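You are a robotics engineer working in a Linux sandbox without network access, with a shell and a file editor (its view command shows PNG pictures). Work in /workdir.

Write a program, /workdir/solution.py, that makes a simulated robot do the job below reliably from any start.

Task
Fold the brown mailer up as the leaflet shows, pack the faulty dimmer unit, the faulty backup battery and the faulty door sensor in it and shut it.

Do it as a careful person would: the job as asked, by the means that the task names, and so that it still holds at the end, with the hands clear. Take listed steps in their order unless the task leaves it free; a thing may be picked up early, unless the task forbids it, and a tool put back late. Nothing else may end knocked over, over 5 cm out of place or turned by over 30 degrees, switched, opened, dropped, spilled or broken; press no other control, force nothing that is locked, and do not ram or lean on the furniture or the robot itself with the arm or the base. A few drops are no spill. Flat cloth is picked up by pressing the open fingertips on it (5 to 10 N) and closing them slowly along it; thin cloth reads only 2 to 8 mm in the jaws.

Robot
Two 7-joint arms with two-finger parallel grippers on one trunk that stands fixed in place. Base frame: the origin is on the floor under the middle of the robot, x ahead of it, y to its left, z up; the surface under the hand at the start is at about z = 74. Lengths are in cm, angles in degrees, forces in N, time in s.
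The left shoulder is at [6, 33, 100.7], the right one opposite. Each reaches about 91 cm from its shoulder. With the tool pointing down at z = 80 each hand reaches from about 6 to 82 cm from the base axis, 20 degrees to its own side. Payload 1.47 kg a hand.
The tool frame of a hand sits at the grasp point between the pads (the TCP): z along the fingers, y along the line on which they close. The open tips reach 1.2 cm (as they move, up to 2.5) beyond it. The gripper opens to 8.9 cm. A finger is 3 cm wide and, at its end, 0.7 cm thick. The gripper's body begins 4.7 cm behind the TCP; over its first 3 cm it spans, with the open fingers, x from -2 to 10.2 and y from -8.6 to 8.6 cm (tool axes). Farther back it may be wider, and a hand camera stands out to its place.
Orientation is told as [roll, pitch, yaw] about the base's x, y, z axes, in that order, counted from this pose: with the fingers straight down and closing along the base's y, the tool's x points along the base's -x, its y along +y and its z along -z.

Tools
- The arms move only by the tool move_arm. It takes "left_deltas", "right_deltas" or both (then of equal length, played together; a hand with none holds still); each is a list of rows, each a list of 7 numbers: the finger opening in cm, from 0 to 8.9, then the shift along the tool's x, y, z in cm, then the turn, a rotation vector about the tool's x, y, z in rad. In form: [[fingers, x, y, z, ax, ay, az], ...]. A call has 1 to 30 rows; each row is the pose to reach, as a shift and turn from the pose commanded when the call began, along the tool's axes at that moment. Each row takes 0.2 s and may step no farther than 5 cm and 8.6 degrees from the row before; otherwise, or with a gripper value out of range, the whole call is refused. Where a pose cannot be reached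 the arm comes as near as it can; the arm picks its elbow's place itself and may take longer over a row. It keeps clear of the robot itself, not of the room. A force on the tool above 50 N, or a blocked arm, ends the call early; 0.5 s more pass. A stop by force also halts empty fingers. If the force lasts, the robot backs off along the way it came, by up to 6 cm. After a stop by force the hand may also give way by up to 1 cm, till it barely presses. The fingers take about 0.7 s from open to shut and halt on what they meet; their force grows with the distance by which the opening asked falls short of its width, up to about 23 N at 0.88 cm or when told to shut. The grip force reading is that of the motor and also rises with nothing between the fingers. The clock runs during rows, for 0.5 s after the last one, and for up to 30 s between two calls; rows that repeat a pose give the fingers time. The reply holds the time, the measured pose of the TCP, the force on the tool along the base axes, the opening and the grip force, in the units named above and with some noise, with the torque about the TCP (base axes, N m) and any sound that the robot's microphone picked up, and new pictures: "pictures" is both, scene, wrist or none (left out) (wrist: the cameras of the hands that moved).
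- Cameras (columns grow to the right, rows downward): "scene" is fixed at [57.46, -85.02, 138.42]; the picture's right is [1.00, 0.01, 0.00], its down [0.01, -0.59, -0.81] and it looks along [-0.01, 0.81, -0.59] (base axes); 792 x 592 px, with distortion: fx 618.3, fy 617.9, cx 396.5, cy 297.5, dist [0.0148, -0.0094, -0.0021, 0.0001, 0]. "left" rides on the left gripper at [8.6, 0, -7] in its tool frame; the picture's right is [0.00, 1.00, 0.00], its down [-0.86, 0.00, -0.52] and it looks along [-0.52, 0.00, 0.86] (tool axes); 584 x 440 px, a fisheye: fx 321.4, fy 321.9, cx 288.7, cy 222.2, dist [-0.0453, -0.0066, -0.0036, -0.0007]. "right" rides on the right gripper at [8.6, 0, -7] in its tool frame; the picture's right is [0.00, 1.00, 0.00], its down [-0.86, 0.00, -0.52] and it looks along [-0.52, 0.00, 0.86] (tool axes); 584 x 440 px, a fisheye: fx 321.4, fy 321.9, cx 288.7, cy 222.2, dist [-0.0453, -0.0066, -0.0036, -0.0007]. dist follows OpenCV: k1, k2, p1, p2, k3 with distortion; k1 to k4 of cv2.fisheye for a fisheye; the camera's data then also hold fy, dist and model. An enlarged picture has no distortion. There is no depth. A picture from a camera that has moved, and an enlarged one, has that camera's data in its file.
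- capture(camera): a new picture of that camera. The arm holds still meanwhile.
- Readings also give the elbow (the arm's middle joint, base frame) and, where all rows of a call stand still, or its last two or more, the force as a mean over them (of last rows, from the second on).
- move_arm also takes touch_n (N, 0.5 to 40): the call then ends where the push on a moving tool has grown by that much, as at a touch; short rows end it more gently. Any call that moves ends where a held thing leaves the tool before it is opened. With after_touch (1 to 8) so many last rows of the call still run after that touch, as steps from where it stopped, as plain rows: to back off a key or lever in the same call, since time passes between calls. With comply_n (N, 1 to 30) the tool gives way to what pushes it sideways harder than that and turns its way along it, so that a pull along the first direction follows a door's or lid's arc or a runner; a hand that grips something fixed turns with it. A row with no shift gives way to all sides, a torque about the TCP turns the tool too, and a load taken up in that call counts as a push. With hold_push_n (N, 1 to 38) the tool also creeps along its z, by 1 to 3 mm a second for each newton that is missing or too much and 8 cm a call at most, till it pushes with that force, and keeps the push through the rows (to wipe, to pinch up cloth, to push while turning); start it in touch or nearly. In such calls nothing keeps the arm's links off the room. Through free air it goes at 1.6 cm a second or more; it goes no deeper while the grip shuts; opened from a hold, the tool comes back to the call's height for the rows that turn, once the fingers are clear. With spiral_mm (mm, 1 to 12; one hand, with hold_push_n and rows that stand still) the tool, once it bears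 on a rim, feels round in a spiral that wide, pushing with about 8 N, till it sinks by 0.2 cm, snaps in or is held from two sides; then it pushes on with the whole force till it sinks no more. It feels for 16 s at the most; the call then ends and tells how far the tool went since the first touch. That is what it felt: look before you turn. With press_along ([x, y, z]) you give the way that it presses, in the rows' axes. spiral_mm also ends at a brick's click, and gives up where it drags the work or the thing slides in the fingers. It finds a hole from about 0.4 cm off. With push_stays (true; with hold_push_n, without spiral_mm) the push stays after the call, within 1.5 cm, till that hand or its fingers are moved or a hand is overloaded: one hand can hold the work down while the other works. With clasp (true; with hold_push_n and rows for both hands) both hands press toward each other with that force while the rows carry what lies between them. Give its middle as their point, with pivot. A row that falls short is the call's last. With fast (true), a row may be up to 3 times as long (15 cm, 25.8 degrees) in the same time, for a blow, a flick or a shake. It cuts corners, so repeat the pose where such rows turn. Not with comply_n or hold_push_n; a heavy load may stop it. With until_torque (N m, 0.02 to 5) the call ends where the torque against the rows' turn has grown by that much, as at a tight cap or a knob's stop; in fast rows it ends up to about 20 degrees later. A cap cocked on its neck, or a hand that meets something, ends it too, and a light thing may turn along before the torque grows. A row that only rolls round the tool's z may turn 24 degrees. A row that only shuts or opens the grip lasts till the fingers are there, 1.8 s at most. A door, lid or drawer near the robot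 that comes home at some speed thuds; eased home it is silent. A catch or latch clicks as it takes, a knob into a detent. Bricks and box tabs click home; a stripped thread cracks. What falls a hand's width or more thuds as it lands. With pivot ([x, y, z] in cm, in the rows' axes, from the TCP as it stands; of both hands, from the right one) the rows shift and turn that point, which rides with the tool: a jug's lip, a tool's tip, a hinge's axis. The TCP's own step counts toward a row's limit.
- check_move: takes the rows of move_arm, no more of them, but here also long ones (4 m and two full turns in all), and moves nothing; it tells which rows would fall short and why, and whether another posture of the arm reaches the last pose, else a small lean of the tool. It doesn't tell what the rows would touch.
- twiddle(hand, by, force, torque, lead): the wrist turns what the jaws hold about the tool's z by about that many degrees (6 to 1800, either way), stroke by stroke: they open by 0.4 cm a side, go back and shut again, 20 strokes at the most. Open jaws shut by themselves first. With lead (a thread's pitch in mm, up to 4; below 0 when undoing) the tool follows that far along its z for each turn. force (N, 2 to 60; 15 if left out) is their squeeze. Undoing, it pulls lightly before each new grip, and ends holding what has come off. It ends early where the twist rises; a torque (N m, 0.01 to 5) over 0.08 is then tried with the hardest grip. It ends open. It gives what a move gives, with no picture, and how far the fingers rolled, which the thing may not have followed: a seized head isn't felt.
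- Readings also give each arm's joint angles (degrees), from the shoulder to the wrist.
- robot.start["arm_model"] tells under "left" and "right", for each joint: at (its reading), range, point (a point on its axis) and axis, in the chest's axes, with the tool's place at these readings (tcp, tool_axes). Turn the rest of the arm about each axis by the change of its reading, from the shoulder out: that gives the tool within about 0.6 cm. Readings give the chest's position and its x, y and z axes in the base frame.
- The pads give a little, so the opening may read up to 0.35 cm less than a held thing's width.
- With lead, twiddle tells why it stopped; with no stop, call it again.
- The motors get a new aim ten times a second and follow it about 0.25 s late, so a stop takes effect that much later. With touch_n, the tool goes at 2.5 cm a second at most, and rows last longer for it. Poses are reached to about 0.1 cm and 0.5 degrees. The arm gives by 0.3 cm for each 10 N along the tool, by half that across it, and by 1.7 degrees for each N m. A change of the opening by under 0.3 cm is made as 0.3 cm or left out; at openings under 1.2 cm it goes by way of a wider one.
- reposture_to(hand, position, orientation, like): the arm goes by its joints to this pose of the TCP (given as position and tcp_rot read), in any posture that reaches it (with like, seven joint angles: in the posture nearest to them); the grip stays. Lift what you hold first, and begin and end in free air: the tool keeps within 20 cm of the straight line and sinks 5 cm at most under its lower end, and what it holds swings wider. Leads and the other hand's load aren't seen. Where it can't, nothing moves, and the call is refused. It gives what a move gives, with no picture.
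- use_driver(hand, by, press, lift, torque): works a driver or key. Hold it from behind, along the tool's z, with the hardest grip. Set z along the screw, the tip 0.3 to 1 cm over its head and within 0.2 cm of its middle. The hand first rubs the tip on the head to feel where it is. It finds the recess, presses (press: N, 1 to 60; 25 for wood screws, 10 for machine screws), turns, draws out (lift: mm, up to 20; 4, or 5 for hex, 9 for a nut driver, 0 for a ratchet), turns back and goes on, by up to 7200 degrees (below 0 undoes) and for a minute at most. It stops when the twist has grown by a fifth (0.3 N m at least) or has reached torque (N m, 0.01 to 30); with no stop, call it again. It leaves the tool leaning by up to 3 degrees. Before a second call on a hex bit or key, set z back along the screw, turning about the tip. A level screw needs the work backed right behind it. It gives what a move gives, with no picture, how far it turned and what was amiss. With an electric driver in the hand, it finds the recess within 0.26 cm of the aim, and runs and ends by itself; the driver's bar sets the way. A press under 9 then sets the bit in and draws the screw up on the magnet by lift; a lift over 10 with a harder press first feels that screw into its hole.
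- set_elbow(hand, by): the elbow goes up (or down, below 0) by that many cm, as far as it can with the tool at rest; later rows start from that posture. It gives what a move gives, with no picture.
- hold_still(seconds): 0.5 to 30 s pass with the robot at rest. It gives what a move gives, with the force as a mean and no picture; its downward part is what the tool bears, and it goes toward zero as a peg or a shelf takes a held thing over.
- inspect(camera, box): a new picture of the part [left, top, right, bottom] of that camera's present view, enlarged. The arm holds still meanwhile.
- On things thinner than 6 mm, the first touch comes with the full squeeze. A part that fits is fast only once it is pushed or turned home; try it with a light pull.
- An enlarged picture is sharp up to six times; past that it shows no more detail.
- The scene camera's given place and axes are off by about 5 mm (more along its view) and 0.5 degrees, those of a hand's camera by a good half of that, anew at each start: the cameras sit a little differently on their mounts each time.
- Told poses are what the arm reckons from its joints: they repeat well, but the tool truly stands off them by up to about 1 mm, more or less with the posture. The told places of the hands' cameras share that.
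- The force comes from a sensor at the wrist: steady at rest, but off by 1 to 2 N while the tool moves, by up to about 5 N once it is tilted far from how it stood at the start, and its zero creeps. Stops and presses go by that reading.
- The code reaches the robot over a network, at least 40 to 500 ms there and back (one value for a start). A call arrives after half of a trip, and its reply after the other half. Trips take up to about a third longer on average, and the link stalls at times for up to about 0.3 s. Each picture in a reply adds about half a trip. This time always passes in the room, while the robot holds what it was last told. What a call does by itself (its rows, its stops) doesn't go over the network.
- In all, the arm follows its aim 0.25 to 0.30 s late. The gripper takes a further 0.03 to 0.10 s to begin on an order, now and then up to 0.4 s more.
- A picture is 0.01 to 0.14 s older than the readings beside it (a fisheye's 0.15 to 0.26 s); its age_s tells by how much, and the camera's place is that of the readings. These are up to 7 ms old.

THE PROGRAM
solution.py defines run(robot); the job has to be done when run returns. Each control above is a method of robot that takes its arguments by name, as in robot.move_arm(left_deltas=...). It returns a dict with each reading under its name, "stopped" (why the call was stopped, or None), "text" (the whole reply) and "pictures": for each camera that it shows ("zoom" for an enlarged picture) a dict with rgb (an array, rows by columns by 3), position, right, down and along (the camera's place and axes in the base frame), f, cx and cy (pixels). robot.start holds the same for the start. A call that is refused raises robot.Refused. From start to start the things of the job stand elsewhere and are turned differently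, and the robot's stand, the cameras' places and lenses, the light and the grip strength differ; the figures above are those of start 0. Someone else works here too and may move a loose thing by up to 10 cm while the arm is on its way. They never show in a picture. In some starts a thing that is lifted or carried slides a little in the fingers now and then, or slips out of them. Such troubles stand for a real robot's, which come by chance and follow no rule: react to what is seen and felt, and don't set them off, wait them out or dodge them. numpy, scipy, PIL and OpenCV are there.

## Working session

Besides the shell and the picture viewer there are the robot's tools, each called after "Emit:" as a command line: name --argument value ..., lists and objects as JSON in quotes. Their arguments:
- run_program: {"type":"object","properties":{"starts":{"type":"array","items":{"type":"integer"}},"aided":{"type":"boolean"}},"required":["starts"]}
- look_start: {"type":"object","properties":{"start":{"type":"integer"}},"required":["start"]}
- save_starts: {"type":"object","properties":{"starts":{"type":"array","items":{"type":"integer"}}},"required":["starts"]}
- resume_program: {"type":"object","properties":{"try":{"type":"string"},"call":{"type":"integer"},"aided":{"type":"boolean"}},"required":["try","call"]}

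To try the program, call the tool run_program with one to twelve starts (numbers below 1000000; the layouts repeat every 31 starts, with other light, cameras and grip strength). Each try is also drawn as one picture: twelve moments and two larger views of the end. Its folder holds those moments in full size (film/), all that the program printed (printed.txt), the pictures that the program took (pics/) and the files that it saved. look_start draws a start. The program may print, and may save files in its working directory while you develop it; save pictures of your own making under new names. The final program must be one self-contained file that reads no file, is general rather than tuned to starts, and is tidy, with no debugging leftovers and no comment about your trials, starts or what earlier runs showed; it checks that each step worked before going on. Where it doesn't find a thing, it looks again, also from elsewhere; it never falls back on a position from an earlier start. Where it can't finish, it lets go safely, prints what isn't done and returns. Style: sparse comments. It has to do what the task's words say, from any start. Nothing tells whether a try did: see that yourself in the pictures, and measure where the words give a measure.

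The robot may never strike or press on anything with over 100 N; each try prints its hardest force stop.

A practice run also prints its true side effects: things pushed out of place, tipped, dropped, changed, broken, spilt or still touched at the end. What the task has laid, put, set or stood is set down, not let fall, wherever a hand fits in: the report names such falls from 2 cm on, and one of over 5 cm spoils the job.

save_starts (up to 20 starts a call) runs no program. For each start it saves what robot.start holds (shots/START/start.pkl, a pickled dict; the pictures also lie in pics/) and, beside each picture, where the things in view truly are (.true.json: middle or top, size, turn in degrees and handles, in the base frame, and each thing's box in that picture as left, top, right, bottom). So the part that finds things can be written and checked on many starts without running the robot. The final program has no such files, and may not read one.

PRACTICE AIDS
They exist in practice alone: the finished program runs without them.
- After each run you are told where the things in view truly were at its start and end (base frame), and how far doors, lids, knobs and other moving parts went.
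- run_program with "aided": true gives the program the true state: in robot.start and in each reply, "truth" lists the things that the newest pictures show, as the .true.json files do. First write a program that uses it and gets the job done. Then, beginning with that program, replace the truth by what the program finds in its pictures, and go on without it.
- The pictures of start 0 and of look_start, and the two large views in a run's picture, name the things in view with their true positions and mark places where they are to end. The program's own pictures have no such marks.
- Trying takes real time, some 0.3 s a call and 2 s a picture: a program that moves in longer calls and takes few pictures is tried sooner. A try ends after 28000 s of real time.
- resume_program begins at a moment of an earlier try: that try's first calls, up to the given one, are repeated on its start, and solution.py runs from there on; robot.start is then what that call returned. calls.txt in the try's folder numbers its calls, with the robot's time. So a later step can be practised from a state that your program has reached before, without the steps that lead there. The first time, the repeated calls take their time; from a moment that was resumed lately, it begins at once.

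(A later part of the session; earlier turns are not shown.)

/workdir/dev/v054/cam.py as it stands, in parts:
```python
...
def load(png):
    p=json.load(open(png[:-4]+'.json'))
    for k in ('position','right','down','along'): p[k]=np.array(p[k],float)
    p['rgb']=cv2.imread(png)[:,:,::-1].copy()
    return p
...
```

Emit:
run_program --starts '[300018,330027,360005,390014,420024,450002,480012,510021,540030,570009,600018,630028]'

```text
start 300018: the program ran to its end; ended at 839 s after 482 calls; force stops 0; side effects: none; picture: runs/059_start300018/film.png
truly, at the start (base frame, cm): brown mailer middle [59.4, -13.0, 74.1], turned -7.0 degrees; faulty dimmer unit middle [48.8, 17.3, 74.9], turned 123.0 degrees; brown mailer inside top [59.5, -12.6, 74.3], turned -7.0 degrees; faulty backup battery middle [74.1, 37.5, 74.8], turned 1.0 degrees; faulty door sensor middle [52.5, -38.4, 74.8], turned -176.0 degrees; brown mailer left wall top middle [43.1, -10.9, 74.1], turned to -0.0 degrees (shut 90.0, open 0.0); brown mailer left front ear middle [47.5, -20.5, 74.1], turned to -0.0 degrees (shut 90.0, open 0.0); brown mailer left outer wall middle [47.0, -11.4, 74.1], turned to -0.0 degrees (shut 90.0, open 0.0); brown mailer left inner wall middle [39.2, -10.4, 74.1], turned to -0.0 degrees (shut 90.0, open 0.0); brown mailer left lid wing middle [51.3, 6.1, 74.1], turned to 0.0 degrees (shut 90.0, open 0.0); brown mailer left back ear middle [49.7, -2.8, 74.1], turned to 0.0 degrees (shut 90.0, open 0.0); brown mailer front wall middle [58.3, -21.9, 74.1], turned to 0.0 degrees (shut 90.0, open 0.0); brown mailer back wall middle [60.6, -4.0, 74.1], turned to -0.0 degrees (shut 90.0, open 0.0); brown mailer lid middle [61.7, 4.8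, 74.1], turned to -0.0 degrees (shut 90.0, open 0.0); brown mailer tuck flap middle [62.7, 13.3, 74.1], turned to -0.0 degrees (shut 90.0, open 0.0); brown mailer right front ear middle [69.1, -23.2, 74.1], turned to -0.0 degrees (shut 90.0, open 0.0)
truly, at the end (base frame, cm): brown mailer left wall top middle [53.4, -5.4, 81.5], turned to 81.4 degrees (shut 90.0, open 0.0); brown mailer right wall top middle [53.3, -22.5, 81.5], turned to 81.9 degrees (shut 90.0, open 0.0); brown mailer left outer wall middle [53.4, -5.1, 77.8], turned to 89.7 degrees (shut 90.0, open 0.0); brown mailer right outer wall middle [53.3, -22.8, 77.8], turned to 89.7 degrees (shut 90.0, open 0.0); brown mailer left inner wall middle [53.4, -5.8, 78.0], turned to 98.0 degrees (shut 90.0, open 0.0); brown mailer right inner wall middle [53.3, -22.1, 78.0], turned to 97.5 degrees (shut 90.0, open 0.0); brown mailer lid middle [53.4, -13.9, 81.2], turned to 91.5 degrees (shut 90.0, open 0.0); brown mailer front wall middle [47.9, -13.9, 77.8], turned to 89.3 degrees (shut 90.0, open 0.0)
truly, parts that move: brown mailer left wall top turns from 90 (shut) to 0 (open) degrees: -0 at the start, -1.1 to 99.2 on the way, 81.4 at the end; brown mailer left front ear turns from 90 (shut) to 0 (open) degrees: -0 at the start, -0 to 160.2 on the way, 89.5 at the end; brown mailer left outer wall turns from 90 (shut) to 0 (open) degrees: -0 at the start, -0.3 to 90.3 on the way, 89.7 at the end; brown mailer left inner wall turns from 90 (shut) to 0 (open) degrees: -0 at the start, -0 to 110.2 on the way, 98 at the end; brown mailer left lid wing turns from 90 (shut) to 0 (open) degrees: 0 at the start, 0 to 161.5 on the way, 94.4 at the end; brown mailer left back ear turns from 90 (shut)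 to 0 (open) degrees: 0 at the start, -75.3 to 153.2 on the way, 89.5 at the end; brown mailer front wall turns from 90 (shut) to 0 (open) degrees: 0 at the start, -3.5 to 90 on the way, 89.3 at the end; brown mailer back wall turns from 90 (shut) to 0 (open) degrees: -0 at the start, -1.1 to 161.7 on the way, 91 at the end

start 330027: the program ran to its end; ended at 794 s after 467 calls; force stops 0; side effects: none; picture: runs/059_start330027/film.png
truly, at the start (base frame, cm): brown mailer middle [59.4, -0.3, 74.1], turned -141.0 degrees; faulty dimmer unit middle [48.8, 16.7, 74.9], turned -37.0 degrees; brown mailer inside top [59.7, -0.6, 74.3], turned -141.0 degrees; faulty backup battery middle [60.2, 24.1, 74.8], turned 72.0 degrees; faulty door sensor middle [69.1, -38.2, 74.8], turned -47.0 degrees; brown mailer right inner wall middle [43.6, -13.1, 74.1], turned to 0.0 degrees (shut 90.0, open 0.0); brown mailer right wall top middle [46.6, -10.7, 74.1], turned to 0.0 degrees (shut 90.0, open 0.0); brown mailer right outer wall middle [49.7, -8.2, 74.1], turned to -0.0 degrees (shut 90.0, open 0.0); brown mailer front wall middle [53.8, 6.7, 74.1], turned to 0.0 degrees (shut 90.0, open 0.0); brown mailer right back ear middle [56.6, -14.1, 74.1], turned to 0.0 degrees (shut 90.0, open 0.0); brown mailer right front ear middle [45.4, -0.2, 74.1], turned to -0.0 degrees (shut 90.0, open 0.0); brown mailer left front ear middle [62.3, 13.5, 74.1], turned to -0.0 degrees (shut 90.0, open 0.0); brown mailer right lid wing middle [62.6, -20.8, 74.1], turned to 0.0 degrees (shut 90.0, open 0.0); brown mailer back wall middle [65.1, -7.4, 74.1], turned to -0.0 degrees (shut 90.0, open 0.0); brown mailer left outer wall middle [69.2, 7.5,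 74.1], turned to -0.0 degrees (shut 90.0, open 0.0); brown mailer lid middle [70.7, -14.3, 74.1], turned to -0.0 degrees (shut 90.0, open 0.0)
truly, at the end (base frame, cm): brown mailer right wall top middle [53.1, -22.5, 81.5], turned to 83.0 degrees (shut 90.0, open 0.0); brown mailer left wall top middle [53.2, -5.5, 81.5], turned to 81.0 degrees (shut 90.0, open 0.0); brown mailer right outer wall middle [53.1, -22.8, 77.8], turned to 89.7 degrees (shut 90.0, open 0.0); brown mailer left outer wall middle [53.3, -5.1, 77.8], turned to 89.7 degrees (shut 90.0, open 0.0); brown mailer right inner wall middle [53.1, -22.1, 77.9], turned to 96.4 degrees (shut 90.0, open 0.0); brown mailer left inner wall middle [53.2, -5.8, 78.0], turned to 98.4 degrees (shut 90.0, open 0.0); brown mailer left lid wing middle [53.5, -6.4, 78.5], turned to 93.3 degrees (shut 90.0, open 0.0); brown mailer lid middle [53.2, -14.0, 81.2], turned to 91.5 degrees (shut 90.0, open 0.0); brown mailer front wall middle [47.7, -13.9, 77.8], turned to 89.3 degrees (shut 90.0, open 0.0); brown mailer back wall middle [58.5, -14.0, 77.8], turned to 91.0 degrees (shut 90.0, open 0.0)
truly, parts that move: brown mailer right inner wall turns from 90 (shut) to 0 (open) degrees: 0 at the start, -0.2 to 99.4 on the way, 96.4 at the end; brown mailer right wall top turns from 90 (shut) to 0 (open) degrees: 0 at the start, -0.1 to 98.1 on the way, 83 at the end; brown mailer right outer wall turns from 90 (shut) to 0 (open) degrees: -0 at the start, -0.7 to 90.3 on the way, 89.7 at the end; brown mailer front wall turns from 90 (shut) to 0 (open) degrees: 0 at the start, -4 to 89.9 on the way, 89.3 at the end; brown mailer right back ear turns from 90 (shut) to 0 (open) degrees: 0 at the start, -76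 to 152.5 on the way, 89.5 at the end; brown mailer right front ear turns from 90 (shut) to 0 (open) degrees: -0 at the start, -0 to 155.6 on the way, 89.5 at the end; brown mailer left front ear turns from 90 (shut) to 0 (open) degrees: -0 at the start, -0 to 162.8 on the way, 89.5 at the end; brown mailer right lid wing turns from 90 (shut) to 0 (open) degrees: 0 at the start, 0 to 164.5 on the way, 95.4 at the end

start 360005: the program ran to its end; ended at 865 s after 491 calls; force stops 0; side effects: none; picture: runs/059_start360005/film.png
truly, at the start (base frame, cm): brown mailer middle [52.8, 7.9, 74.1], turned -107.0 degrees; faulty dimmer unit middle [81.6, 16.7, 74.9], turned -6.0 degrees; brown mailer inside top [53.1, 7.8, 74.3], turned -107.0 degrees; faulty backup battery middle [78.9, 36.0, 74.8], turned -28.0 degrees; faulty door sensor middle [69.6, -28.0, 74.8], turned 173.0 degrees; brown mailer left front ear middle [47.5, 21.0, 74.1], turned to -0.0 degrees (shut 90.0, open 0.0); brown mailer right inner wall middle [46.6, -11.5, 74.1], turned to 0.0 degrees (shut 90.0, open 0.0); brown mailer right wall top middle [47.8, -7.8, 74.1], turned to 0.0 degrees (shut 90.0, open 0.0); brown mailer front wall middle [44.2, 10.6, 74.1], turned to -0.0 degrees (shut 90.0, open 0.0); brown mailer right outer wall middle [49.0, -4.0, 74.1], turned to -0.0 degrees (shut 90.0, open 0.0); brown mailer left outer wall middle [56.5, 19.9, 74.1], turned to -0.0 degrees (shut 90.0, open 0.0); brown mailer right front ear middle [41.0, 0.2, 74.1], turned to -0.0 degrees (shut 90.0, open 0.0); brown mailer left wall top middle [57.7, 23.7, 74.1], turned to 0.0 degrees (shut 90.0, open 0.0); brown mailer right back ear middle [58.0, -5.1, 74.1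], turned to 0.0 degrees (shut 90.0, open 0.0); brown mailer left inner wall middle [58.9, 27.4, 74.1], turned to 0.0 degrees (shut 90.0, open 0.0); brown mailer left back ear middle [64.5, 15.7, 74.1], turned to 0.0 degrees (shut 90.0, open 0.0)
truly, at the end (base frame, cm): brown mailer left wall top middle [53.1, -5.4, 81.5], turned to 82.4 degrees (shut 90.0, open 0.0); brown mailer right wall top middle [53.1, -22.5, 81.5], turned to 83.0 degrees (shut 90.0, open 0.0); brown mailer left outer wall middle [53.1, -5.1, 77.8], turned to 89.7 degrees (shut 90.0, open 0.0); brown mailer right outer wall middle [53.1, -22.8, 77.8], turned to 89.7 degrees (shut 90.0, open 0.0); brown mailer left inner wall middle [53.1, -5.8, 77.9], turned to 97.0 degrees (shut 90.0, open 0.0); brown mailer right inner wall middle [53.1, -22.1, 77.9], turned to 96.4 degrees (shut 90.0, open 0.0); brown mailer lid middle [53.1, -14.0, 81.2], turned to 91.5 degrees (shut 90.0, open 0.0); brown mailer front wall middle [47.7, -14.0, 77.8], turned to 89.3 degrees (shut 90.0, open 0.0)
truly, parts that move: brown mailer left front ear turns from 90 (shut) to 0 (open) degrees: -0 at the start, -0 to 166.2 on the way, 89.5 at the end; brown mailer right inner wall turns from 90 (shut) to 0 (open) degrees: 0 at the start, -0.3 to 99.8 on the way, 96.4 at the end; brown mailer right wall top turns from 90 (shut) to 0 (open) degrees: 0 at the start, -0.2 to 98.4 on the way, 83 at the end; brown mailer front wall turns from 90 (shut) to 0 (open) degrees: -0 at the start, -4 to 90 on the way, 89.3 at the end; brown mailer right outer wall turns from 90 (shut) to 0 (open) degrees: -0 at the start, -0.4 to 90.3 on the way, 89.7 at the end; brown mailer left outer wall turns from 90 (shut) to 0 (open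) degrees: -0 at the start, -0.3 to 90.3 on the way, 89.7 at the end; brown mailer right front ear turns from 90 (shut) to 0 (open) degrees: -0 at the start, -0 to 153.9 on the way, 89.5 at the end; brown mailer left wall top turns from 90 (shut) to 0 (open) degrees: 0 at the start, -1.1 to 99 on the way, 82.4 at the end
An item has slipped out of the fingers.
Setback at pack sensor: its check failed.

start 390014: the program ran to its end; ended at 943 s after 500 calls; force stops 0; side effects: none; picture: runs/059_start390014/film.png
truly, at the start (base frame, cm): brown mailer middle [60.8, -7.5, 74.1], turned 48.0 degrees; faulty dimmer unit middle [59.5, 40.8, 74.9], turned -84.0 degrees; brown mailer inside top [60.5, -7.2, 74.3], turned 48.0 degrees; faulty backup battery middle [74.5, 32.8, 74.8], turned 8.0 degrees; faulty door sensor middle [55.7, -31.9, 74.8], turned 12.0 degrees; brown mailer left back ear middle [46.9, -9.5, 74.1], turned to 0.0 degrees (shut 90.0, open 0.0); brown mailer left wall top middle [49.7, -19.7, 74.1], turned to 0.0 degrees (shut 90.0, open 0.0); brown mailer left outer wall middle [52.4, -16.7, 74.1], turned to -0.0 degrees (shut 90.0, open 0.0); brown mailer left inner wall middle [47.1, -22.6, 74.1], turned to 0.0 degrees (shut 90.0, open 0.0); brown mailer left lid wing middle [40.6, -3.1, 74.1], turned to 0.0 degrees (shut 90.0, open 0.0); brown mailer tuck flap middle [41.3, 10.3, 74.1], turned to -0.0 degrees (shut 90.0, open 0.0); brown mailer back wall middle [54.1, -1.4, 74.1], turned to -0.0 degrees (shut 90.0, open 0.0); brown mailer right lid wing middle [54.6, 12.3, 74.1], turned to 0.0 degrees (shut 90.0, open 0.0); brown mailer left front ear middle [60.1, -21.5, 74.1], turned to -0.0 degrees (shut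 90.0, open 0.0); brown mailer lid middle [47.6, 4.6, 74.1], turned to -0.0 degrees (shut 90.0, open 0.0); brown mailer front wall middle [67.5, -13.5, 74.1], turned to 0.0 degrees (shut 90.0, open 0.0)
truly, at the end (base frame, cm): brown mailer left wall top middle [52.9, -5.5, 81.5], turned to 81.5 degrees (shut 90.0, open 0.0); brown mailer right wall top middle [53.1, -22.5, 81.5], turned to 81.6 degrees (shut 90.0, open 0.0); brown mailer left outer wall middle [52.9, -5.1, 77.8], turned to 89.7 degrees (shut 90.0, open 0.0); brown mailer right outer wall middle [53.1, -22.8, 77.8], turned to 89.7 degrees (shut 90.0, open 0.0); brown mailer left inner wall middle [52.9, -5.8, 78.0], turned to 97.8 degrees (shut 90.0, open 0.0); brown mailer right inner wall middle [53.1, -22.1, 78.0], turned to 97.8 degrees (shut 90.0, open 0.0); brown mailer lid middle [53.0, -14.0, 81.2], turned to 91.5 degrees (shut 90.0, open 0.0); brown mailer front wall middle [47.6, -14.1, 77.8], turned to 89.3 degrees (shut 90.0, open 0.0); brown mailer back wall middle [58.3, -13.9, 77.8], turned to 91.0 degrees (shut 90.0, open 0.0)
truly, parts that move: brown mailer left back ear turns from 90 (shut) to 0 (open) degrees: 0 at the start, -76.5 to 152.7 on the way, 89.5 at the end; brown mailer left wall top turns from 90 (shut) to 0 (open) degrees: 0 at the start, -1.1 to 99.3 on the way, 81.5 at the end; brown mailer left outer wall turns from 90 (shut) to 0 (open) degrees: -0 at the start, -0.2 to 90.3 on the way, 89.7 at the end; brown mailer left inner wall turns from 90 (shut) to 0 (open) degrees: 0 at the start, 0 to 110 on the way, 97.8 at the end; brown mailer left lid wing turns from 90 (shut) to 0 (open) degrees: 0 at the start, 0 to 162.6 on the way, 91.9 at the end; brown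 mailer tuck flap turns from 90 (shut) to 0 (open) degrees: -0 at the start, -0.6 to 122.9 on the way, 88.2 at the end; brown mailer back wall turns from 90 (shut) to 0 (open) degrees: -0 at the start, -1.1 to 162 on the way, 91 at the end; brown mailer right lid wing turns from 90 (shut) to 0 (open) degrees: 0 at the start, 0 to 160.8 on the way, 93.1 at the end

start 420024: the program ran to its end; ended at 894 s after 467 calls; force stops 0; side effects: none; picture: runs/059_start420024/film.png
truly, at the start (base frame, cm): brown mailer middle [54.5, -3.1, 74.1], turned -106.0 degrees; faulty dimmer unit middle [71.5, 16.6, 74.9], turned 134.0 degrees; brown mailer inside top [54.9, -3.2, 74.3], turned -106.0 degrees; faulty backup battery middle [72.3, 28.1, 74.8], turned -56.0 degrees; faulty door sensor middle [59.6, -34.6, 74.8], turned -165.0 degrees; brown mailer right wall top middle [49.9, -19.0, 74.1], turned to 0.0 degrees (shut 90.0, open 0.0); brown mailer right outer wall middle [51.0, -15.2, 74.1], turned to -0.0 degrees (shut 90.0, open 0.0); brown mailer right inner wall middle [48.9, -22.8, 74.1], turned to 0.0 degrees (shut 90.0, open 0.0); brown mailer right front ear middle [42.9, -11.2, 74.1], turned to -0.0 degrees (shut 90.0, open 0.0); brown mailer right back ear middle [60.0, -16.1, 74.1], turned to 0.0 degrees (shut 90.0, open 0.0); brown mailer front wall middle [45.8, -0.7, 74.1], turned to -0.0 degrees (shut 90.0, open 0.0); brown mailer back wall middle [63.2, -5.6, 74.1], turned to -0.0 degrees (shut 90.0, open 0.0); brown mailer right lid wing middle [68.8, -18.1, 74.1], turned to 0.0 degrees (shut 90.0, open 0.0); brown mailer lid middle [71.7, -8.1, 74.1], turned to -0.0 degrees (shut 90.0, open 0.0); brown mailer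 left front ear middle [48.9, 9.8, 74.1], turned to -0.0 degrees (shut 90.0, open 0.0); brown mailer left outer wall middle [57.9, 8.9, 74.1], turned to -0.0 degrees (shut 90.0, open 0.0)
truly, at the end (base frame, cm): brown mailer left wall top middle [53.0, -5.4, 81.5], turned to 81.6 degrees (shut 90.0, open 0.0); brown mailer right wall top middle [52.9, -22.5, 81.5], turned to 81.6 degrees (shut 90.0, open 0.0); brown mailer left outer wall middle [53.0, -5.1, 77.8], turned to 89.7 degrees (shut 90.0, open 0.0); brown mailer right outer wall middle [52.9, -22.8, 77.8], turned to 89.7 degrees (shut 90.0, open 0.0); brown mailer left inner wall middle [53.0, -5.8, 78.0], turned to 97.8 degrees (shut 90.0, open 0.0); brown mailer right inner wall middle [52.9, -22.1, 78.0], turned to 97.8 degrees (shut 90.0, open 0.0); brown mailer right lid wing middle [53.1, -21.6, 78.5], turned to 90.3 degrees (shut 90.0, open 0.0); brown mailer lid middle [53.0, -13.9, 81.2], turned to 91.5 degrees (shut 90.0, open 0.0); brown mailer front wall middle [47.5, -13.9, 77.8], turned to 89.3 degrees (shut 90.0, open 0.0)
truly, parts that move: brown mailer right wall top turns from 90 (shut) to 0 (open) degrees: 0 at the start, -0.2 to 98.5 on the way, 81.6 at the end; brown mailer right outer wall turns from 90 (shut) to 0 (open) degrees: -0 at the start, -1.4 to 90.3 on the way, 89.7 at the end; brown mailer right inner wall turns from 90 (shut) to 0 (open) degrees: 0 at the start, -0.3 to 107.2 on the way, 97.8 at the end; brown mailer right front ear turns from 90 (shut) to 0 (open) degrees: -0 at the start, -0 to 161.7 on the way, 89.5 at the end; brown mailer right back ear turns from 90 (shut) to 0 (open) degrees: 0 at the start, -75.7 to 158.2 on the way, 89.5 at the end;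 brown mailer front wall turns from 90 (shut) to 0 (open) degrees: -0 at the start, -3.7 to 89.9 on the way, 89.3 at the end; brown mailer back wall turns from 90 (shut) to 0 (open) degrees: -0 at the start, -0.9 to 161.7 on the way, 91 at the end; brown mailer right lid wing turns from 90 (shut) to 0 (open) degrees: 0 at the start, 0 to 160.5 on the way, 90.3 at the end

start 450002: the program ran to its end; ended at 837 s after 450 calls; force stops 0; side effects: none; picture: runs/059_start450002/film.png
truly, at the start (base frame, cm): brown mailer middle [58.3, -11.1, 74.1], turned -113.0 degrees; faulty dimmer unit middle [57.2, 30.1, 74.9], turned 152.0 degrees; brown mailer inside top [58.7, -11.3, 74.3], turned -113.0 degrees; faulty backup battery middle [67.7, 19.1, 74.8], turned 98.0 degrees; faulty door sensor middle [54.2, -42.9, 74.8], turned 46.0 degrees; brown mailer left front ear middle [54.5, 2.4, 74.1], turned to -0.0 degrees (shut 90.0, open 0.0); brown mailer right front ear middle [45.8, -17.6, 74.1], turned to -0.0 degrees (shut 90.0, open 0.0); brown mailer front wall middle [50.0, -7.6, 74.1], turned to 0.0 degrees (shut 90.0, open 0.0); brown mailer right wall top middle [51.8, -26.3, 74.1], turned to 0.0 degrees (shut 90.0, open 0.0); brown mailer right outer wall middle [53.4, -22.6, 74.1], turned to -0.0 degrees (shut 90.0, open 0.0); brown mailer right inner wall middle [50.3, -29.9, 74.1], turned to 0.0 degrees (shut 90.0, open 0.0); brown mailer left wall top middle [64.8, 4.0, 74.1], turned to 0.0 degrees (shut 90.0, open 0.0); brown mailer left outer wall middle [63.3, 0.4, 74.1], turned to -0.0 degrees (shut 90.0, open 0.0); brown mailer left inner wall middle [66.4, 7.6, 74.1], turned to 0.0 degrees (shut 90.0, open 0.0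); brown mailer right back ear middle [62.2, -24.6, 74.1], turned to 0.0 degrees (shut 90.0, open 0.0); brown mailer back wall middle [66.7, -14.7, 74.1], turned to -0.0 degrees (shut 90.0, open 0.0)
truly, at the end (base frame, cm): brown mailer left wall top middle [53.6, -5.3, 81.5], turned to 81.4 degrees (shut 90.0, open 0.0); brown mailer right wall top middle [53.4, -22.3, 81.5], turned to 81.5 degrees (shut 90.0, open 0.0); brown mailer left outer wall middle [53.6, -5.0, 77.8], turned to 89.7 degrees (shut 90.0, open 0.0); brown mailer right outer wall middle [53.4, -22.7, 77.8], turned to 89.7 degrees (shut 90.0, open 0.0); brown mailer left inner wall middle [53.6, -5.7, 78.0], turned to 98.0 degrees (shut 90.0, open 0.0); brown mailer right inner wall middle [53.4, -22.0, 78.0], turned to 97.9 degrees (shut 90.0, open 0.0); brown mailer lid middle [53.6, -13.8, 81.2], turned to 91.5 degrees (shut 90.0, open 0.0); brown mailer front wall middle [48.1, -13.8, 77.8], turned to 89.3 degrees (shut 90.0, open 0.0)
truly, parts that move: brown mailer left front ear turns from 90 (shut) to 0 (open) degrees: -0 at the start, -0 to 160.8 on the way, 89.5 at the end; brown mailer right front ear turns from 90 (shut) to 0 (open) degrees: -0 at the start, -0 to 165.6 on the way, 89.5 at the end; brown mailer front wall turns from 90 (shut) to 0 (open) degrees: 0 at the start, -3.6 to 90 on the way, 89.3 at the end; brown mailer right wall top turns from 90 (shut) to 0 (open) degrees: 0 at the start, -0.2 to 98.2 on the way, 81.5 at the end; brown mailer right outer wall turns from 90 (shut) to 0 (open) degrees: -0 at the start, -2.1 to 90.3 on the way, 89.7 at the end; brown mailer right inner wall turns from 90 (shut) to 0 (open) degrees: 0 at the start, -0.2 to 110.4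 on the way, 97.9 at the end; brown mailer left wall top turns from 90 (shut) to 0 (open) degrees: 0 at the start, -1 to 99.3 on the way, 81.4 at the end; brown mailer left outer wall turns from 90 (shut) to 0 (open) degrees: -0 at the start, -0.4 to 90.3 on the way, 89.7 at the end

start 480012: the program ran to its end; ended at 936 s after 465 calls; force stops 0; side effects: none; picture: runs/059_start480012/film.png
truly, at the start (base frame, cm): brown mailer middle [49.4, -9.7, 74.1], turned -100.0 degrees; faulty dimmer unit middle [51.0, 23.3, 74.9], turned 93.0 degrees; brown mailer inside top [49.8, -9.8, 74.3], turned -100.0 degrees; faulty backup battery middle [70.7, 13.6, 74.8], turned -121.0 degrees; faulty door sensor middle [47.9, -39.6, 74.8], turned 31.0 degrees; brown mailer right front ear middle [38.7, -18.9, 74.1], turned to -0.0 degrees (shut 90.0, open 0.0); brown mailer right outer wall middle [47.2, -22.0, 74.1], turned to -0.0 degrees (shut 90.0, open 0.0); brown mailer right wall top middle [46.5, -25.9, 74.1], turned to 0.0 degrees (shut 90.0, open 0.0); brown mailer left inner wall middle [52.9, 10.4, 74.1], turned to 0.0 degrees (shut 90.0, open 0.0); brown mailer right inner wall middle [45.8, -29.8, 74.1], turned to 0.0 degrees (shut 90.0, open 0.0); brown mailer left wall top middle [52.3, 6.5, 74.1], turned to 0.0 degrees (shut 90.0, open 0.0); brown mailer left front ear middle [42.5, 2.6, 74.1], turned to -0.0 degrees (shut 90.0, open 0.0); brown mailer front wall middle [40.5, -8.1, 74.1], turned to -0.0 degrees (shut 90.0, open 0.0); brown mailer left outer wall middle [51.6, 2.6, 74.1], turned to -0.0 degrees (shut 90.0, open 0.0); brown mailer right back ear middle [56.2, -22.0, 74.1], turned to 0.0 degrees (shut 90.0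, open 0.0); brown mailer back wall middle [58.3, -11.3, 74.1], turned to -0.0 degrees (shut 90.0, open 0.0)
truly, at the end (base frame, cm): brown mailer left wall top middle [52.9, -5.4, 81.5], turned to 81.2 degrees (shut 90.0, open 0.0); brown mailer right wall top middle [53.1, -22.4, 81.5], turned to 81.4 degrees (shut 90.0, open 0.0); brown mailer left outer wall middle [52.9, -5.1, 77.8], turned to 89.7 degrees (shut 90.0, open 0.0); brown mailer right outer wall middle [53.1, -22.8, 77.8], turned to 89.7 degrees (shut 90.0, open 0.0); brown mailer left inner wall middle [52.9, -5.8, 78.0], turned to 98.1 degrees (shut 90.0, open 0.0); brown mailer right inner wall middle [53.0, -22.1, 78.0], turned to 98.0 degrees (shut 90.0, open 0.0); brown mailer lid middle [53.0, -13.9, 81.2], turned to 91.5 degrees (shut 90.0, open 0.0); brown mailer front wall middle [47.6, -14.0, 77.8], turned to 89.3 degrees (shut 90.0, open 0.0)
truly, parts that move: brown mailer right front ear turns from 90 (shut) to 0 (open) degrees: -0 at the start, -0 to 169.5 on the way, 89.5 at the end; brown mailer right outer wall turns from 90 (shut) to 0 (open) degrees: -0 at the start, -2.2 to 90.3 on the way, 89.7 at the end; brown mailer right wall top turns from 90 (shut) to 0 (open) degrees: 0 at the start, 0 to 98.2 on the way, 81.4 at the end; brown mailer left inner wall turns from 90 (shut) to 0 (open) degrees: 0 at the start, 0 to 110.8 on the way, 98.1 at the end; brown mailer right inner wall turns from 90 (shut) to 0 (open) degrees: 0 at the start, 0 to 110 on the way, 98 at the end; brown mailer left wall top turns from 90 (shut) to 0 (open) degrees: 0 at the start, -1 to 98.3 on the way, 81.2 at the end; brown mailer left front ear turns from 90 (shut) to 0 (open) degrees: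 -0 at the start, -0 to 160.6 on the way, 89.5 at the end; brown mailer front wall turns from 90 (shut) to 0 (open) degrees: -0 at the start, -3.9 to 90 on the way, 89.3 at the end

start 510021: the program ran to its end; ended at 918 s after 469 calls; force stops 0; side effects: none; picture: runs/059_start510021/film.png
truly, at the start (base frame, cm): brown mailer middle [51.0, -12.2, 74.1], turned -104.0 degrees; faulty dimmer unit middle [55.8, 25.2, 74.9], turned 119.0 degrees; brown mailer inside top [51.4, -12.3, 74.3], turned -104.0 degrees; faulty backup battery middle [74.4, 11.0, 74.8], turned 122.0 degrees; faulty door sensor middle [77.6, -36.1, 74.8], turned 148.0 degrees; brown mailer right wall top middle [47.1, -28.2, 74.1], turned to 0.0 degrees (shut 90.0, open 0.0); brown mailer right inner wall middle [46.1, -32.0, 74.1], turned to 0.0 degrees (shut 90.0, open 0.0); brown mailer right outer wall middle [48.0, -24.3, 74.1], turned to -0.0 degrees (shut 90.0, open 0.0); brown mailer right front ear middle [39.8, -20.6, 74.1], turned to -0.0 degrees (shut 90.0, open 0.0); brown mailer right back ear middle [57.1, -24.9, 74.1], turned to 0.0 degrees (shut 90.0, open 0.0); brown mailer left inner wall middle [55.9, 7.6, 74.1], turned to 0.0 degrees (shut 90.0, open 0.0); brown mailer left wall top middle [55.0, 3.8, 74.1], turned to 0.0 degrees (shut 90.0, open 0.0); brown mailer front wall middle [42.3, -10.0, 74.1], turned to -0.0 degrees (shut 90.0, open 0.0); brown mailer back wall middle [59.8, -14.3, 74.1], turned to -0.0 degrees (shut 90.0, open 0.0); brown mailer left outer wall middle [54.0, 0.0, 74.1], turned to -0.0 degrees (shut 90.0, open 0.0); brown mailer right lid wing middle [65.9, -26.6, 74.1], turned to 0.0 degrees (shut 90.0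, open 0.0)
truly, at the end (base frame, cm): brown mailer middle [52.7, -13.9, 74.1], turned -90.0 degrees; brown mailer left wall top middle [52.7, -5.4, 81.5], turned to 80.9 degrees (shut 90.0, open 0.0); brown mailer right wall top middle [52.6, -22.4, 81.5], turned to 81.2 degrees (shut 90.0, open 0.0); brown mailer left outer wall middle [52.7, -5.1, 77.8], turned to 89.7 degrees (shut 90.0, open 0.0); brown mailer right outer wall middle [52.6, -22.8, 77.8], turned to 89.7 degrees (shut 90.0, open 0.0); brown mailer left inner wall middle [52.7, -5.8, 78.0], turned to 98.4 degrees (shut 90.0, open 0.0); brown mailer right inner wall middle [52.6, -22.0, 78.0], turned to 98.2 degrees (shut 90.0, open 0.0); brown mailer lid middle [52.7, -13.9, 81.2], turned to 91.5 degrees (shut 90.0, open 0.0); brown mailer front wall middle [47.2, -13.9, 77.8], turned to 89.3 degrees (shut 90.0, open 0.0); brown mailer tuck flap middle [47.5, -13.9, 77.7], turned to 88.2 degrees (shut 90.0, open 0.0); brown mailer back wall middle [58.0, -13.9, 77.8], turned to 91.0 degrees (shut 90.0, open 0.0)
truly, parts that move: brown mailer right wall top turns from 90 (shut) to 0 (open) degrees: 0 at the start, -0.2 to 98.4 on the way, 81.2 at the end; brown mailer right inner wall turns from 90 (shut) to 0 (open) degrees: 0 at the start, -0.3 to 109.4 on the way, 98.2 at the end; brown mailer right outer wall turns from 90 (shut) to 0 (open) degrees: -0 at the start, -0.4 to 90.3 on the way, 89.7 at the end; brown mailer right front ear turns from 90 (shut) to 0 (open) degrees: -0 at the start, -0 to 156.4 on the way, 89.5 at the end; brown mailer right back ear turns from 90 (shut) to 0 (open) degrees: 0 at the start, -76.8 to 155.1 on the way, 89.5 at the end; brown mailer left inner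 wall turns from 90 (shut) to 0 (open) degrees: 0 at the start, 0 to 110.6 on the way, 98.4 at the end; brown mailer left wall top turns from 90 (shut) to 0 (open) degrees: 0 at the start, -1.1 to 98.4 on the way, 80.9 at the end; brown mailer front wall turns from 90 (shut) to 0 (open) degrees: -0 at the start, -3.9 to 89.8 on the way, 89.3 at the end

start 540030: the program ran to its end; ended at 793 s after 475 calls; force stops 0; side effects: none; picture: runs/059_start540030/film.png
truly, at the start (base frame, cm): brown mailer middle [51.3, 2.5, 74.1], turned -71.0 degrees; faulty dimmer unit middle [68.7, 24.4, 74.9], turned -41.0 degrees; brown mailer inside top [51.7, 2.7, 74.3], turned -71.0 degrees; faulty backup battery middle [70.4, 38.9, 74.8], turned -57.0 degrees; faulty door sensor middle [57.5, -39.3, 74.8], turned 136.0 degrees; brown mailer right front ear middle [46.4, -10.7, 74.1], turned to -0.0 degrees (shut 90.0, open 0.0); brown mailer right outer wall middle [55.4, -9.3, 74.1], turned to -0.0 degrees (shut 90.0, open 0.0); brown mailer right wall top middle [56.7, -13.1, 74.1], turned to 0.0 degrees (shut 90.0, open 0.0); brown mailer front wall middle [42.8, -0.4, 74.1], turned to -0.0 degrees (shut 90.0, open 0.0); brown mailer right inner wall middle [57.9, -16.8, 74.1], turned to 0.0 degrees (shut 90.0, open 0.0); brown mailer right back ear middle [63.3, -4.9, 74.1], turned to 0.0 degrees (shut 90.0, open 0.0); brown mailer left front ear middle [39.3, 9.9, 74.1], turned to -0.0 degrees (shut 90.0, open 0.0); brown mailer back wall middle [59.9, 5.5, 74.1], turned to -0.0 degrees (shut 90.0, open 0.0); brown mailer left outer wall middle [47.2, 14.4, 74.1], turned to -0.0 degrees (shut 90.0, open 0.0); brown mailer right lid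 wing middle [71.6, -1.5, 74.1], turned to 0.0 degrees (shut 90.0, open 0.0); brown mailer left back ear middle [56.2, 15.7, 74.1], turned to 0.0 degrees (shut 90.0, open 0.0)
truly, at the end (base frame, cm): brown mailer left wall top middle [52.9, -5.3, 81.5], turned to 81.3 degrees (shut 90.0, open 0.0); brown mailer right wall top middle [52.8, -22.3, 81.5], turned to 82.7 degrees (shut 90.0, open 0.0); brown mailer left outer wall middle [52.9, -4.9, 77.8], turned to 89.7 degrees (shut 90.0, open 0.0); brown mailer right outer wall middle [52.8, -22.6, 77.8], turned to 89.7 degrees (shut 90.0, open 0.0); brown mailer left inner wall middle [52.9, -5.6, 78.0], turned to 98.1 degrees (shut 90.0, open 0.0); brown mailer right inner wall middle [52.8, -21.9, 77.9], turned to 96.7 degrees (shut 90.0, open 0.0); brown mailer lid middle [52.9, -13.8, 81.2], turned to 91.5 degrees (shut 90.0, open 0.0); brown mailer front wall middle [47.4, -13.8, 77.8], turned to 89.3 degrees (shut 90.0, open 0.0)
truly, parts that move: brown mailer right front ear turns from 90 (shut) to 0 (open) degrees: -0 at the start, -0 to 162.8 on the way, 89.5 at the end; brown mailer right outer wall turns from 90 (shut) to 0 (open) degrees: -0 at the start, -2.2 to 90.3 on the way, 89.7 at the end; brown mailer right wall top turns from 90 (shut) to 0 (open) degrees: 0 at the start, 0 to 98.1 on the way, 82.7 at the end; brown mailer front wall turns from 90 (shut) to 0 (open) degrees: -0 at the start, -3.7 to 89.8 on the way, 89.3 at the end; brown mailer right inner wall turns from 90 (shut) to 0 (open) degrees: 0 at the start, 0 to 99.4 on the way, 96.7 at the end; brown mailer right back ear turns from 90 (shut) to 0 (open) degrees: 0 at the start, -76.5 to 158.7 on the way, 89.5 at the end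; brown mailer left front ear turns from 90 (shut) to 0 (open) degrees: -0 at the start, -0 to 159.3 on the way, 89.5 at the end; brown mailer back wall turns from 90 (shut) to 0 (open) degrees: -0 at the start, -1 to 162 on the way, 91 at the end

start 570009: the program ran to its end; ended at 1009 s after 479 calls; force stops 0; side effects: none; picture: runs/059_start570009/film.png
truly, at the start (base frame, cm): brown mailer middle [59.4, 6.1, 74.1], turned -55.0 degrees; faulty dimmer unit middle [57.1, 34.1, 74.9], turned -62.0 degrees; brown mailer inside top [59.7, 6.3, 74.3], turned -55.0 degrees; faulty backup battery middle [67.7, 33.0, 74.8], turned -109.0 degrees; faulty door sensor middle [59.6, -19.1, 74.8], turned 65.0 degrees; brown mailer left inner wall middle [47.7, 22.8, 74.1], turned to 0.0 degrees (shut 90.0, open 0.0); brown mailer left wall top middle [49.9, 19.6, 74.1], turned to 0.0 degrees (shut 90.0, open 0.0); brown mailer left outer wall middle [52.2, 16.3, 74.1], turned to -0.0 degrees (shut 90.0, open 0.0); brown mailer left back ear middle [60.4, 20.1, 74.1], turned to 0.0 degrees (shut 90.0, open 0.0); brown mailer left front ear middle [45.8, 9.9, 74.1], turned to -0.0 degrees (shut 90.0, open 0.0); brown mailer front wall middle [52.0, 0.9, 74.1], turned to 0.0 degrees (shut 90.0, open 0.0); brown mailer right front ear middle [58.3, -8.0, 74.1], turned to -0.0 degrees (shut 90.0, open 0.0); brown mailer left lid wing middle [68.1, 24.8, 74.1], turned to -0.0 degrees (shut 90.0, open 0.0); brown mailer back wall middle [66.8, 11.3, 74.1], turned to -0.0 degrees (shut 90.0, open 0.0); brown mailer right outer wall middle [66.5, -4.2, 74.1], turned to -0.0 degrees (shut 90.0, open 0.0); brown mailer lid middle [74.1, 16.3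, 74.1], turned to -0.0 degrees (shut 90.0, open 0.0)
truly, at the end (base frame, cm): brown mailer left wall top middle [54.9, -5.3, 81.5], turned to 81.4 degrees (shut 90.0, open 0.0); brown mailer right wall top middle [54.7, -22.3, 81.5], turned to 81.5 degrees (shut 90.0, open 0.0); brown mailer left outer wall middle [54.9, -5.0, 77.8], turned to 89.7 degrees (shut 90.0, open 0.0); brown mailer right outer wall middle [54.7, -22.7, 77.8], turned to 89.7 degrees (shut 90.0, open 0.0); brown mailer left inner wall middle [54.9, -5.7, 78.0], turned to 97.9 degrees (shut 90.0, open 0.0); brown mailer right inner wall middle [54.7, -22.0, 78.0], turned to 97.9 degrees (shut 90.0, open 0.0); brown mailer right lid wing middle [54.9, -21.3, 78.5], turned to 93.9 degrees (shut 90.0, open 0.0); brown mailer lid middle [54.8, -13.8, 81.2], turned to 91.5 degrees (shut 90.0, open 0.0); brown mailer front wall middle [49.4, -13.8, 77.8], turned to 89.3 degrees (shut 90.0, open 0.0); brown mailer tuck flap middle [49.7, -13.8, 77.7], turned to 88.2 degrees (shut 90.0, open 0.0); brown mailer back wall middle [60.2, -13.9, 77.8], turned to 91.0 degrees (shut 90.0, open 0.0)
truly, parts that move: brown mailer left inner wall turns from 90 (shut) to 0 (open) degrees: 0 at the start, 0 to 110.8 on the way, 97.9 at the end; brown mailer left wall top turns from 90 (shut) to 0 (open) degrees: 0 at the start, -1.1 to 98.5 on the way, 81.4 at the end; brown mailer left outer wall turns from 90 (shut) to 0 (open) degrees: -0 at the start, -0.1 to 90.3 on the way, 89.7 at the end; brown mailer left back ear turns from 90 (shut) to 0 (open) degrees: 0 at the start, -76.3 to 150.8 on the way, 89.5 at the end; brown mailer left front ear turns from 90 (shut) to 0 (open) degrees: -0 at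 the start, -0 to 160.4 on the way, 89.5 at the end; brown mailer front wall turns from 90 (shut) to 0 (open) degrees: 0 at the start, -3.7 to 90 on the way, 89.3 at the end; brown mailer right front ear turns from 90 (shut) to 0 (open) degrees: -0 at the start, -0 to 165.7 on the way, 89.5 at the end; brown mailer left lid wing turns from 90 (shut) to 0 (open) degrees: -0 at the start, -0 to 162 on the way, 94.4 at the end

start 600018: the program ran to its end; ended at 1073 s after 548 calls; force stops 0; side effects: none; picture: runs/059_start600018/film.png
truly, at the start (base frame, cm): brown mailer middle [52.3, 3.9, 74.1], turned -90.0 degrees; faulty dimmer unit middle [59.7, 32.6, 74.9], turned -98.0 degrees; brown mailer inside top [52.7, 3.9, 74.3], turned -90.0 degrees; faulty backup battery middle [68.5, 33.3, 74.8], turned 136.0 degrees; faulty door sensor middle [63.1, -23.9, 74.8], turned -87.0 degrees; brown mailer right outer wall middle [52.2, -8.6, 74.1], turned to -0.0 degrees (shut 90.0, open 0.0); brown mailer right wall top middle [52.2, -12.6, 74.1], turned to 0.0 degrees (shut 90.0, open 0.0); brown mailer left inner wall middle [52.4, 24.3, 74.1], turned to 0.0 degrees (shut 90.0, open 0.0); brown mailer right inner wall middle [52.2, -16.5, 74.1], turned to 0.0 degrees (shut 90.0, open 0.0); brown mailer right front ear middle [43.3, -6.9, 74.1], turned to -0.0 degrees (shut 90.0, open 0.0); brown mailer left wall top middle [52.4, 20.4, 74.1], turned to 0.0 degrees (shut 90.0, open 0.0); brown mailer right back ear middle [61.2, -7.1, 74.1], turned to 0.0 degrees (shut 90.0, open 0.0); brown mailer left outer wall middle [52.4, 16.4, 74.1], turned to -0.0 degrees (shut 90.0, open 0.0); brown mailer left front ear middle [43.5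, 14.8, 74.1], turned to -0.0 degrees (shut 90.0, open 0.0); brown mailer front wall middle [43.3, 3.9, 74.1], turned to -0.0 degrees (shut 90.0, open 0.0); brown mailer back wall middle [61.4, 3.8, 74.1], turned to -0.0 degrees (shut 90.0, open 0.0)
truly, at the end (base frame, cm): brown mailer right wall top middle [54.9, -22.7, 81.5], turned to 82.0 degrees (shut 90.0, open 0.0); brown mailer left wall top middle [54.8, -5.6, 81.5], turned to 83.0 degrees (shut 90.0, open 0.0); brown mailer right outer wall middle [54.9, -23.0, 77.8], turned to 89.7 degrees (shut 90.0, open 0.0); brown mailer left outer wall middle [54.8, -5.3, 77.8], turned to 89.7 degrees (shut 90.0, open 0.0); brown mailer right inner wall middle [54.9, -22.3, 78.0], turned to 97.4 degrees (shut 90.0, open 0.0); brown mailer left inner wall middle [54.8, -6.0, 77.9], turned to 96.4 degrees (shut 90.0, open 0.0); brown mailer lid middle [54.9, -14.2, 81.2], turned to 91.5 degrees (shut 90.0, open 0.0); brown mailer front wall middle [49.4, -14.2, 77.8], turned to 89.3 degrees (shut 90.0, open 0.0); brown mailer back wall middle [60.2, -14.1, 77.8], turned to 91.0 degrees (shut 90.0, open 0.0)
truly, parts that move: brown mailer right outer wall turns from 90 (shut) to 0 (open) degrees: -0 at the start, -0.3 to 90.3 on the way, 89.7 at the end; brown mailer right wall top turns from 90 (shut) to 0 (open) degrees: 0 at the start, -0.2 to 98.5 on the way, 82 at the end; brown mailer left inner wall turns from 90 (shut) to 0 (open) degrees: 0 at the start, 0 to 103.7 on the way, 96.4 at the end; brown mailer right inner wall turns from 90 (shut) to 0 (open) degrees: 0 at the start, -0.3 to 100.8 on the way, 97.4 at the end; brown mailer right front ear turns from 90 (shut) to 0 (open) degrees: -0 at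 the start, -0 to 157.4 on the way, 89.5 at the end; brown mailer left wall top turns from 90 (shut) to 0 (open) degrees: 0 at the start, -1 to 98.4 on the way, 83 at the end; brown mailer right back ear turns from 90 (shut) to 0 (open) degrees: 0 at the start, -76 to 154 on the way, 89.5 at the end; brown mailer left outer wall turns from 90 (shut) to 0 (open) degrees: -0 at the start, -0.3 to 90.3 on the way, 89.7 at the end
An item has slipped out of the fingers.
Setback at pack sensor: its check failed.

start 630028: the program ran to its end; ended at 803 s after 469 calls; force stops 0; side effects: none; picture: runs/059_start630028/film.png
truly, at the start (base frame, cm): brown mailer middle [57.9, -3.9, 74.1], turned -164.0 degrees; faulty dimmer unit middle [67.5, 26.5, 74.9], turned -167.0 degrees; brown mailer inside top [58.0, -4.3, 74.3], turned -164.0 degrees; faulty backup battery middle [49.5, 23.2, 74.8], turned -178.0 degrees; faulty door sensor middle [52.8, -39.6, 74.8], turned -103.0 degrees; brown mailer right back ear middle [49.9, -15.5, 74.1], turned to 0.0 degrees (shut 90.0, open 0.0); brown mailer right wall top middle [42.1, -8.6, 74.1], turned to -0.0 degrees (shut 90.0, open 0.0); brown mailer right inner wall middle [38.3, -9.7, 74.1], turned to -0.0 degrees (shut 90.0, open 0.0); brown mailer right outer wall middle [45.9, -7.4, 74.1], turned to -0.0 degrees (shut 90.0, open 0.0); brown mailer right lid wing middle [52.9, -24.0, 74.1], turned to 0.0 degrees (shut 90.0, open 0.0); brown mailer back wall middle [60.4, -12.6, 74.1], turned to -0.0 degrees (shut 90.0, open 0.0); brown mailer right front ear middle [45.0, 1.6, 74.1], turned to -0.0 degrees (shut 90.0, open 0.0); brown mailer lid middle [62.9, -21.2, 74.1], turned to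 -0.0 degrees (shut 90.0, open 0.0); brown mailer front wall middle [55.4, 4.7, 74.1], turned to 0.0 degrees (shut 90.0, open 0.0); brown mailer tuck flap middle [65.3, -29.3, 74.1], turned to -0.0 degrees (shut 90.0, open 0.0); brown mailer left back ear middle [70.9, -9.4, 74.1], turned to 0.0 degrees (shut 90.0, open 0.0)
truly, at the end (base frame, cm): brown mailer middle [52.8, -14.0, 74.1], turned -90.0 degrees; brown mailer right wall top middle [52.8, -22.5, 81.5], turned to 82.0 degrees (shut 90.0, open 0.0); brown mailer left wall top middle [52.9, -5.5, 81.5], turned to 81.1 degrees (shut 90.0, open 0.0); brown mailer right outer wall middle [52.7, -22.8, 77.8], turned to 89.7 degrees (shut 90.0, open 0.0); brown mailer left outer wall middle [52.9, -5.1, 77.8], turned to 89.7 degrees (shut 90.0, open 0.0); brown mailer right inner wall middle [52.8, -22.1, 78.0], turned to 97.3 degrees (shut 90.0, open 0.0); brown mailer right lid wing middle [53.0, -21.6, 78.5], turned to 91.4 degrees (shut 90.0, open 0.0); brown mailer left inner wall middle [52.9, -5.8, 78.0], turned to 98.3 degrees (shut 90.0, open 0.0); brown mailer lid middle [52.8, -14.0, 81.2], turned to 91.5 degrees (shut 90.0, open 0.0); brown mailer front wall middle [47.4, -13.9, 77.8], turned to 89.3 degrees (shut 90.0, open 0.0); brown mailer tuck flap middle [47.7, -13.9, 77.7], turned to 88.2 degrees (shut 90.0, open 0.0); brown mailer back wall middle [58.2, -14.0, 77.8], turned to 91.0 degrees (shut 90.0, open 0.0)
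truly, parts that move: brown mailer right back ear turns from 90 (shut) to 0 (open) degrees: 0 at the start, -76.4 to 162.1 on the way, 89.5 at the end; brown mailer right wall top turns from 90 (shut) to 0 (open) degrees: -0 at the start, -0.1 to 98.2 on the way, 82 at the end; brown mailer right inner wall turns from 90 (shut) to 0 (open) degrees: -0 at the start, -0 to 109.6 on the way, 97.3 at the end; brown mailer right outer wall turns from 90 (shut) to 0 (open) degrees: -0 at the start, -1.1 to 90.4 on the way, 89.7 at the end; brown mailer right lid wing turns from 90 (shut) to 0 (open) degrees: 0 at the start, -0.8 to 162 on the way, 91.4 at the end; brown mailer back wall turns from 90 (shut) to 0 (open) degrees: -0 at the start, -1 to 162 on the way, 91 at the end; brown mailer right front ear turns from 90 (shut) to 0 (open) degrees: -0 at the start, -0 to 158.6 on the way, 89.5 at the end; brown mailer lid turns from 90 (shut) to 0 (open) degrees: -0 at the start, -0.7 to 91.5 on the way, 91.5 at the end
```

```bash
cd /workdir; python3 - <<'E'
import glob,json,os
from PIL import Image, ImageDraw
ds=sorted(glob.glob('runs/059_start*'))
W=Image.new('RGB',(6*320,4*240))
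for i,d in enumerate(ds):
    a,b=[],[]
    for f in sorted(glob.glob(d+'/pics/*.json')):
        if 'true' in f or 'scene' in f: continue
        j=json.load(open(f)); n=int(os.path.basename(f).split('_')[0])
        p=j['position']; al=j['along']
        if n>300 and p[2]>88 and al[2]<-0.6:
            if abs(p[1])<3 and al[0]>0.6: a.append(f)
            elif 6<abs(p[1])<11 and al[0]>0.4: b.append(f)
    print(d,len(a),len(b),a[-1][-14:],b[-1][-14:])
    for k,f in enumerate((a[-1],b[-1])):
        im=Image.open(f.replace('.json','.png')).convert('RGB').crop((90,0,490,300)).resize((320,240),Image.LANCZOS).point(lambda v:min(255,int(v*1.6)))
        ImageDraw.Draw(im).text((4,4),d.split('start')[-1]+' '+os.path.basename(f)[:-5],fill=(255,255,0))
        W.paste(im,(((i%3)*2+k)*320,(i//3)*240))
W.save('v/m59.png')
E
for s in 360005 600018; do echo == $s; grep -n -i -B3 -A3 "left the tool" runs/059_start$s/calls.txt | cut -c1-260 | head -30; done; cmp solution.py runs/059_start360005/solution.py && echo same
```

```text
runs/059_start300018 2 1 391_right.json /417_left.json
runs/059_start330027 2 1 377_right.json /403_left.json
runs/059_start360005 3 1 402_right.json /428_left.json
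runs/059_start390014 2 1 411_right.json /437_left.json
runs/059_start420024 2 1 376_right.json /402_left.json
runs/059_start450002 2 1 361_right.json /387_left.json
runs/059_start480012 2 1 374_right.json /400_left.json
runs/059_start510021 2 1 379_right.json /405_left.json
runs/059_start540030 2 1 385_right.json /411_left.json
runs/059_start570009 2 1 390_right.json /416_left.json
runs/059_start600018 3 1 460_right.json /486_left.json
runs/059_start630028 2 1 376_right.json /403_left.json
== 360005
== 600018
same
```

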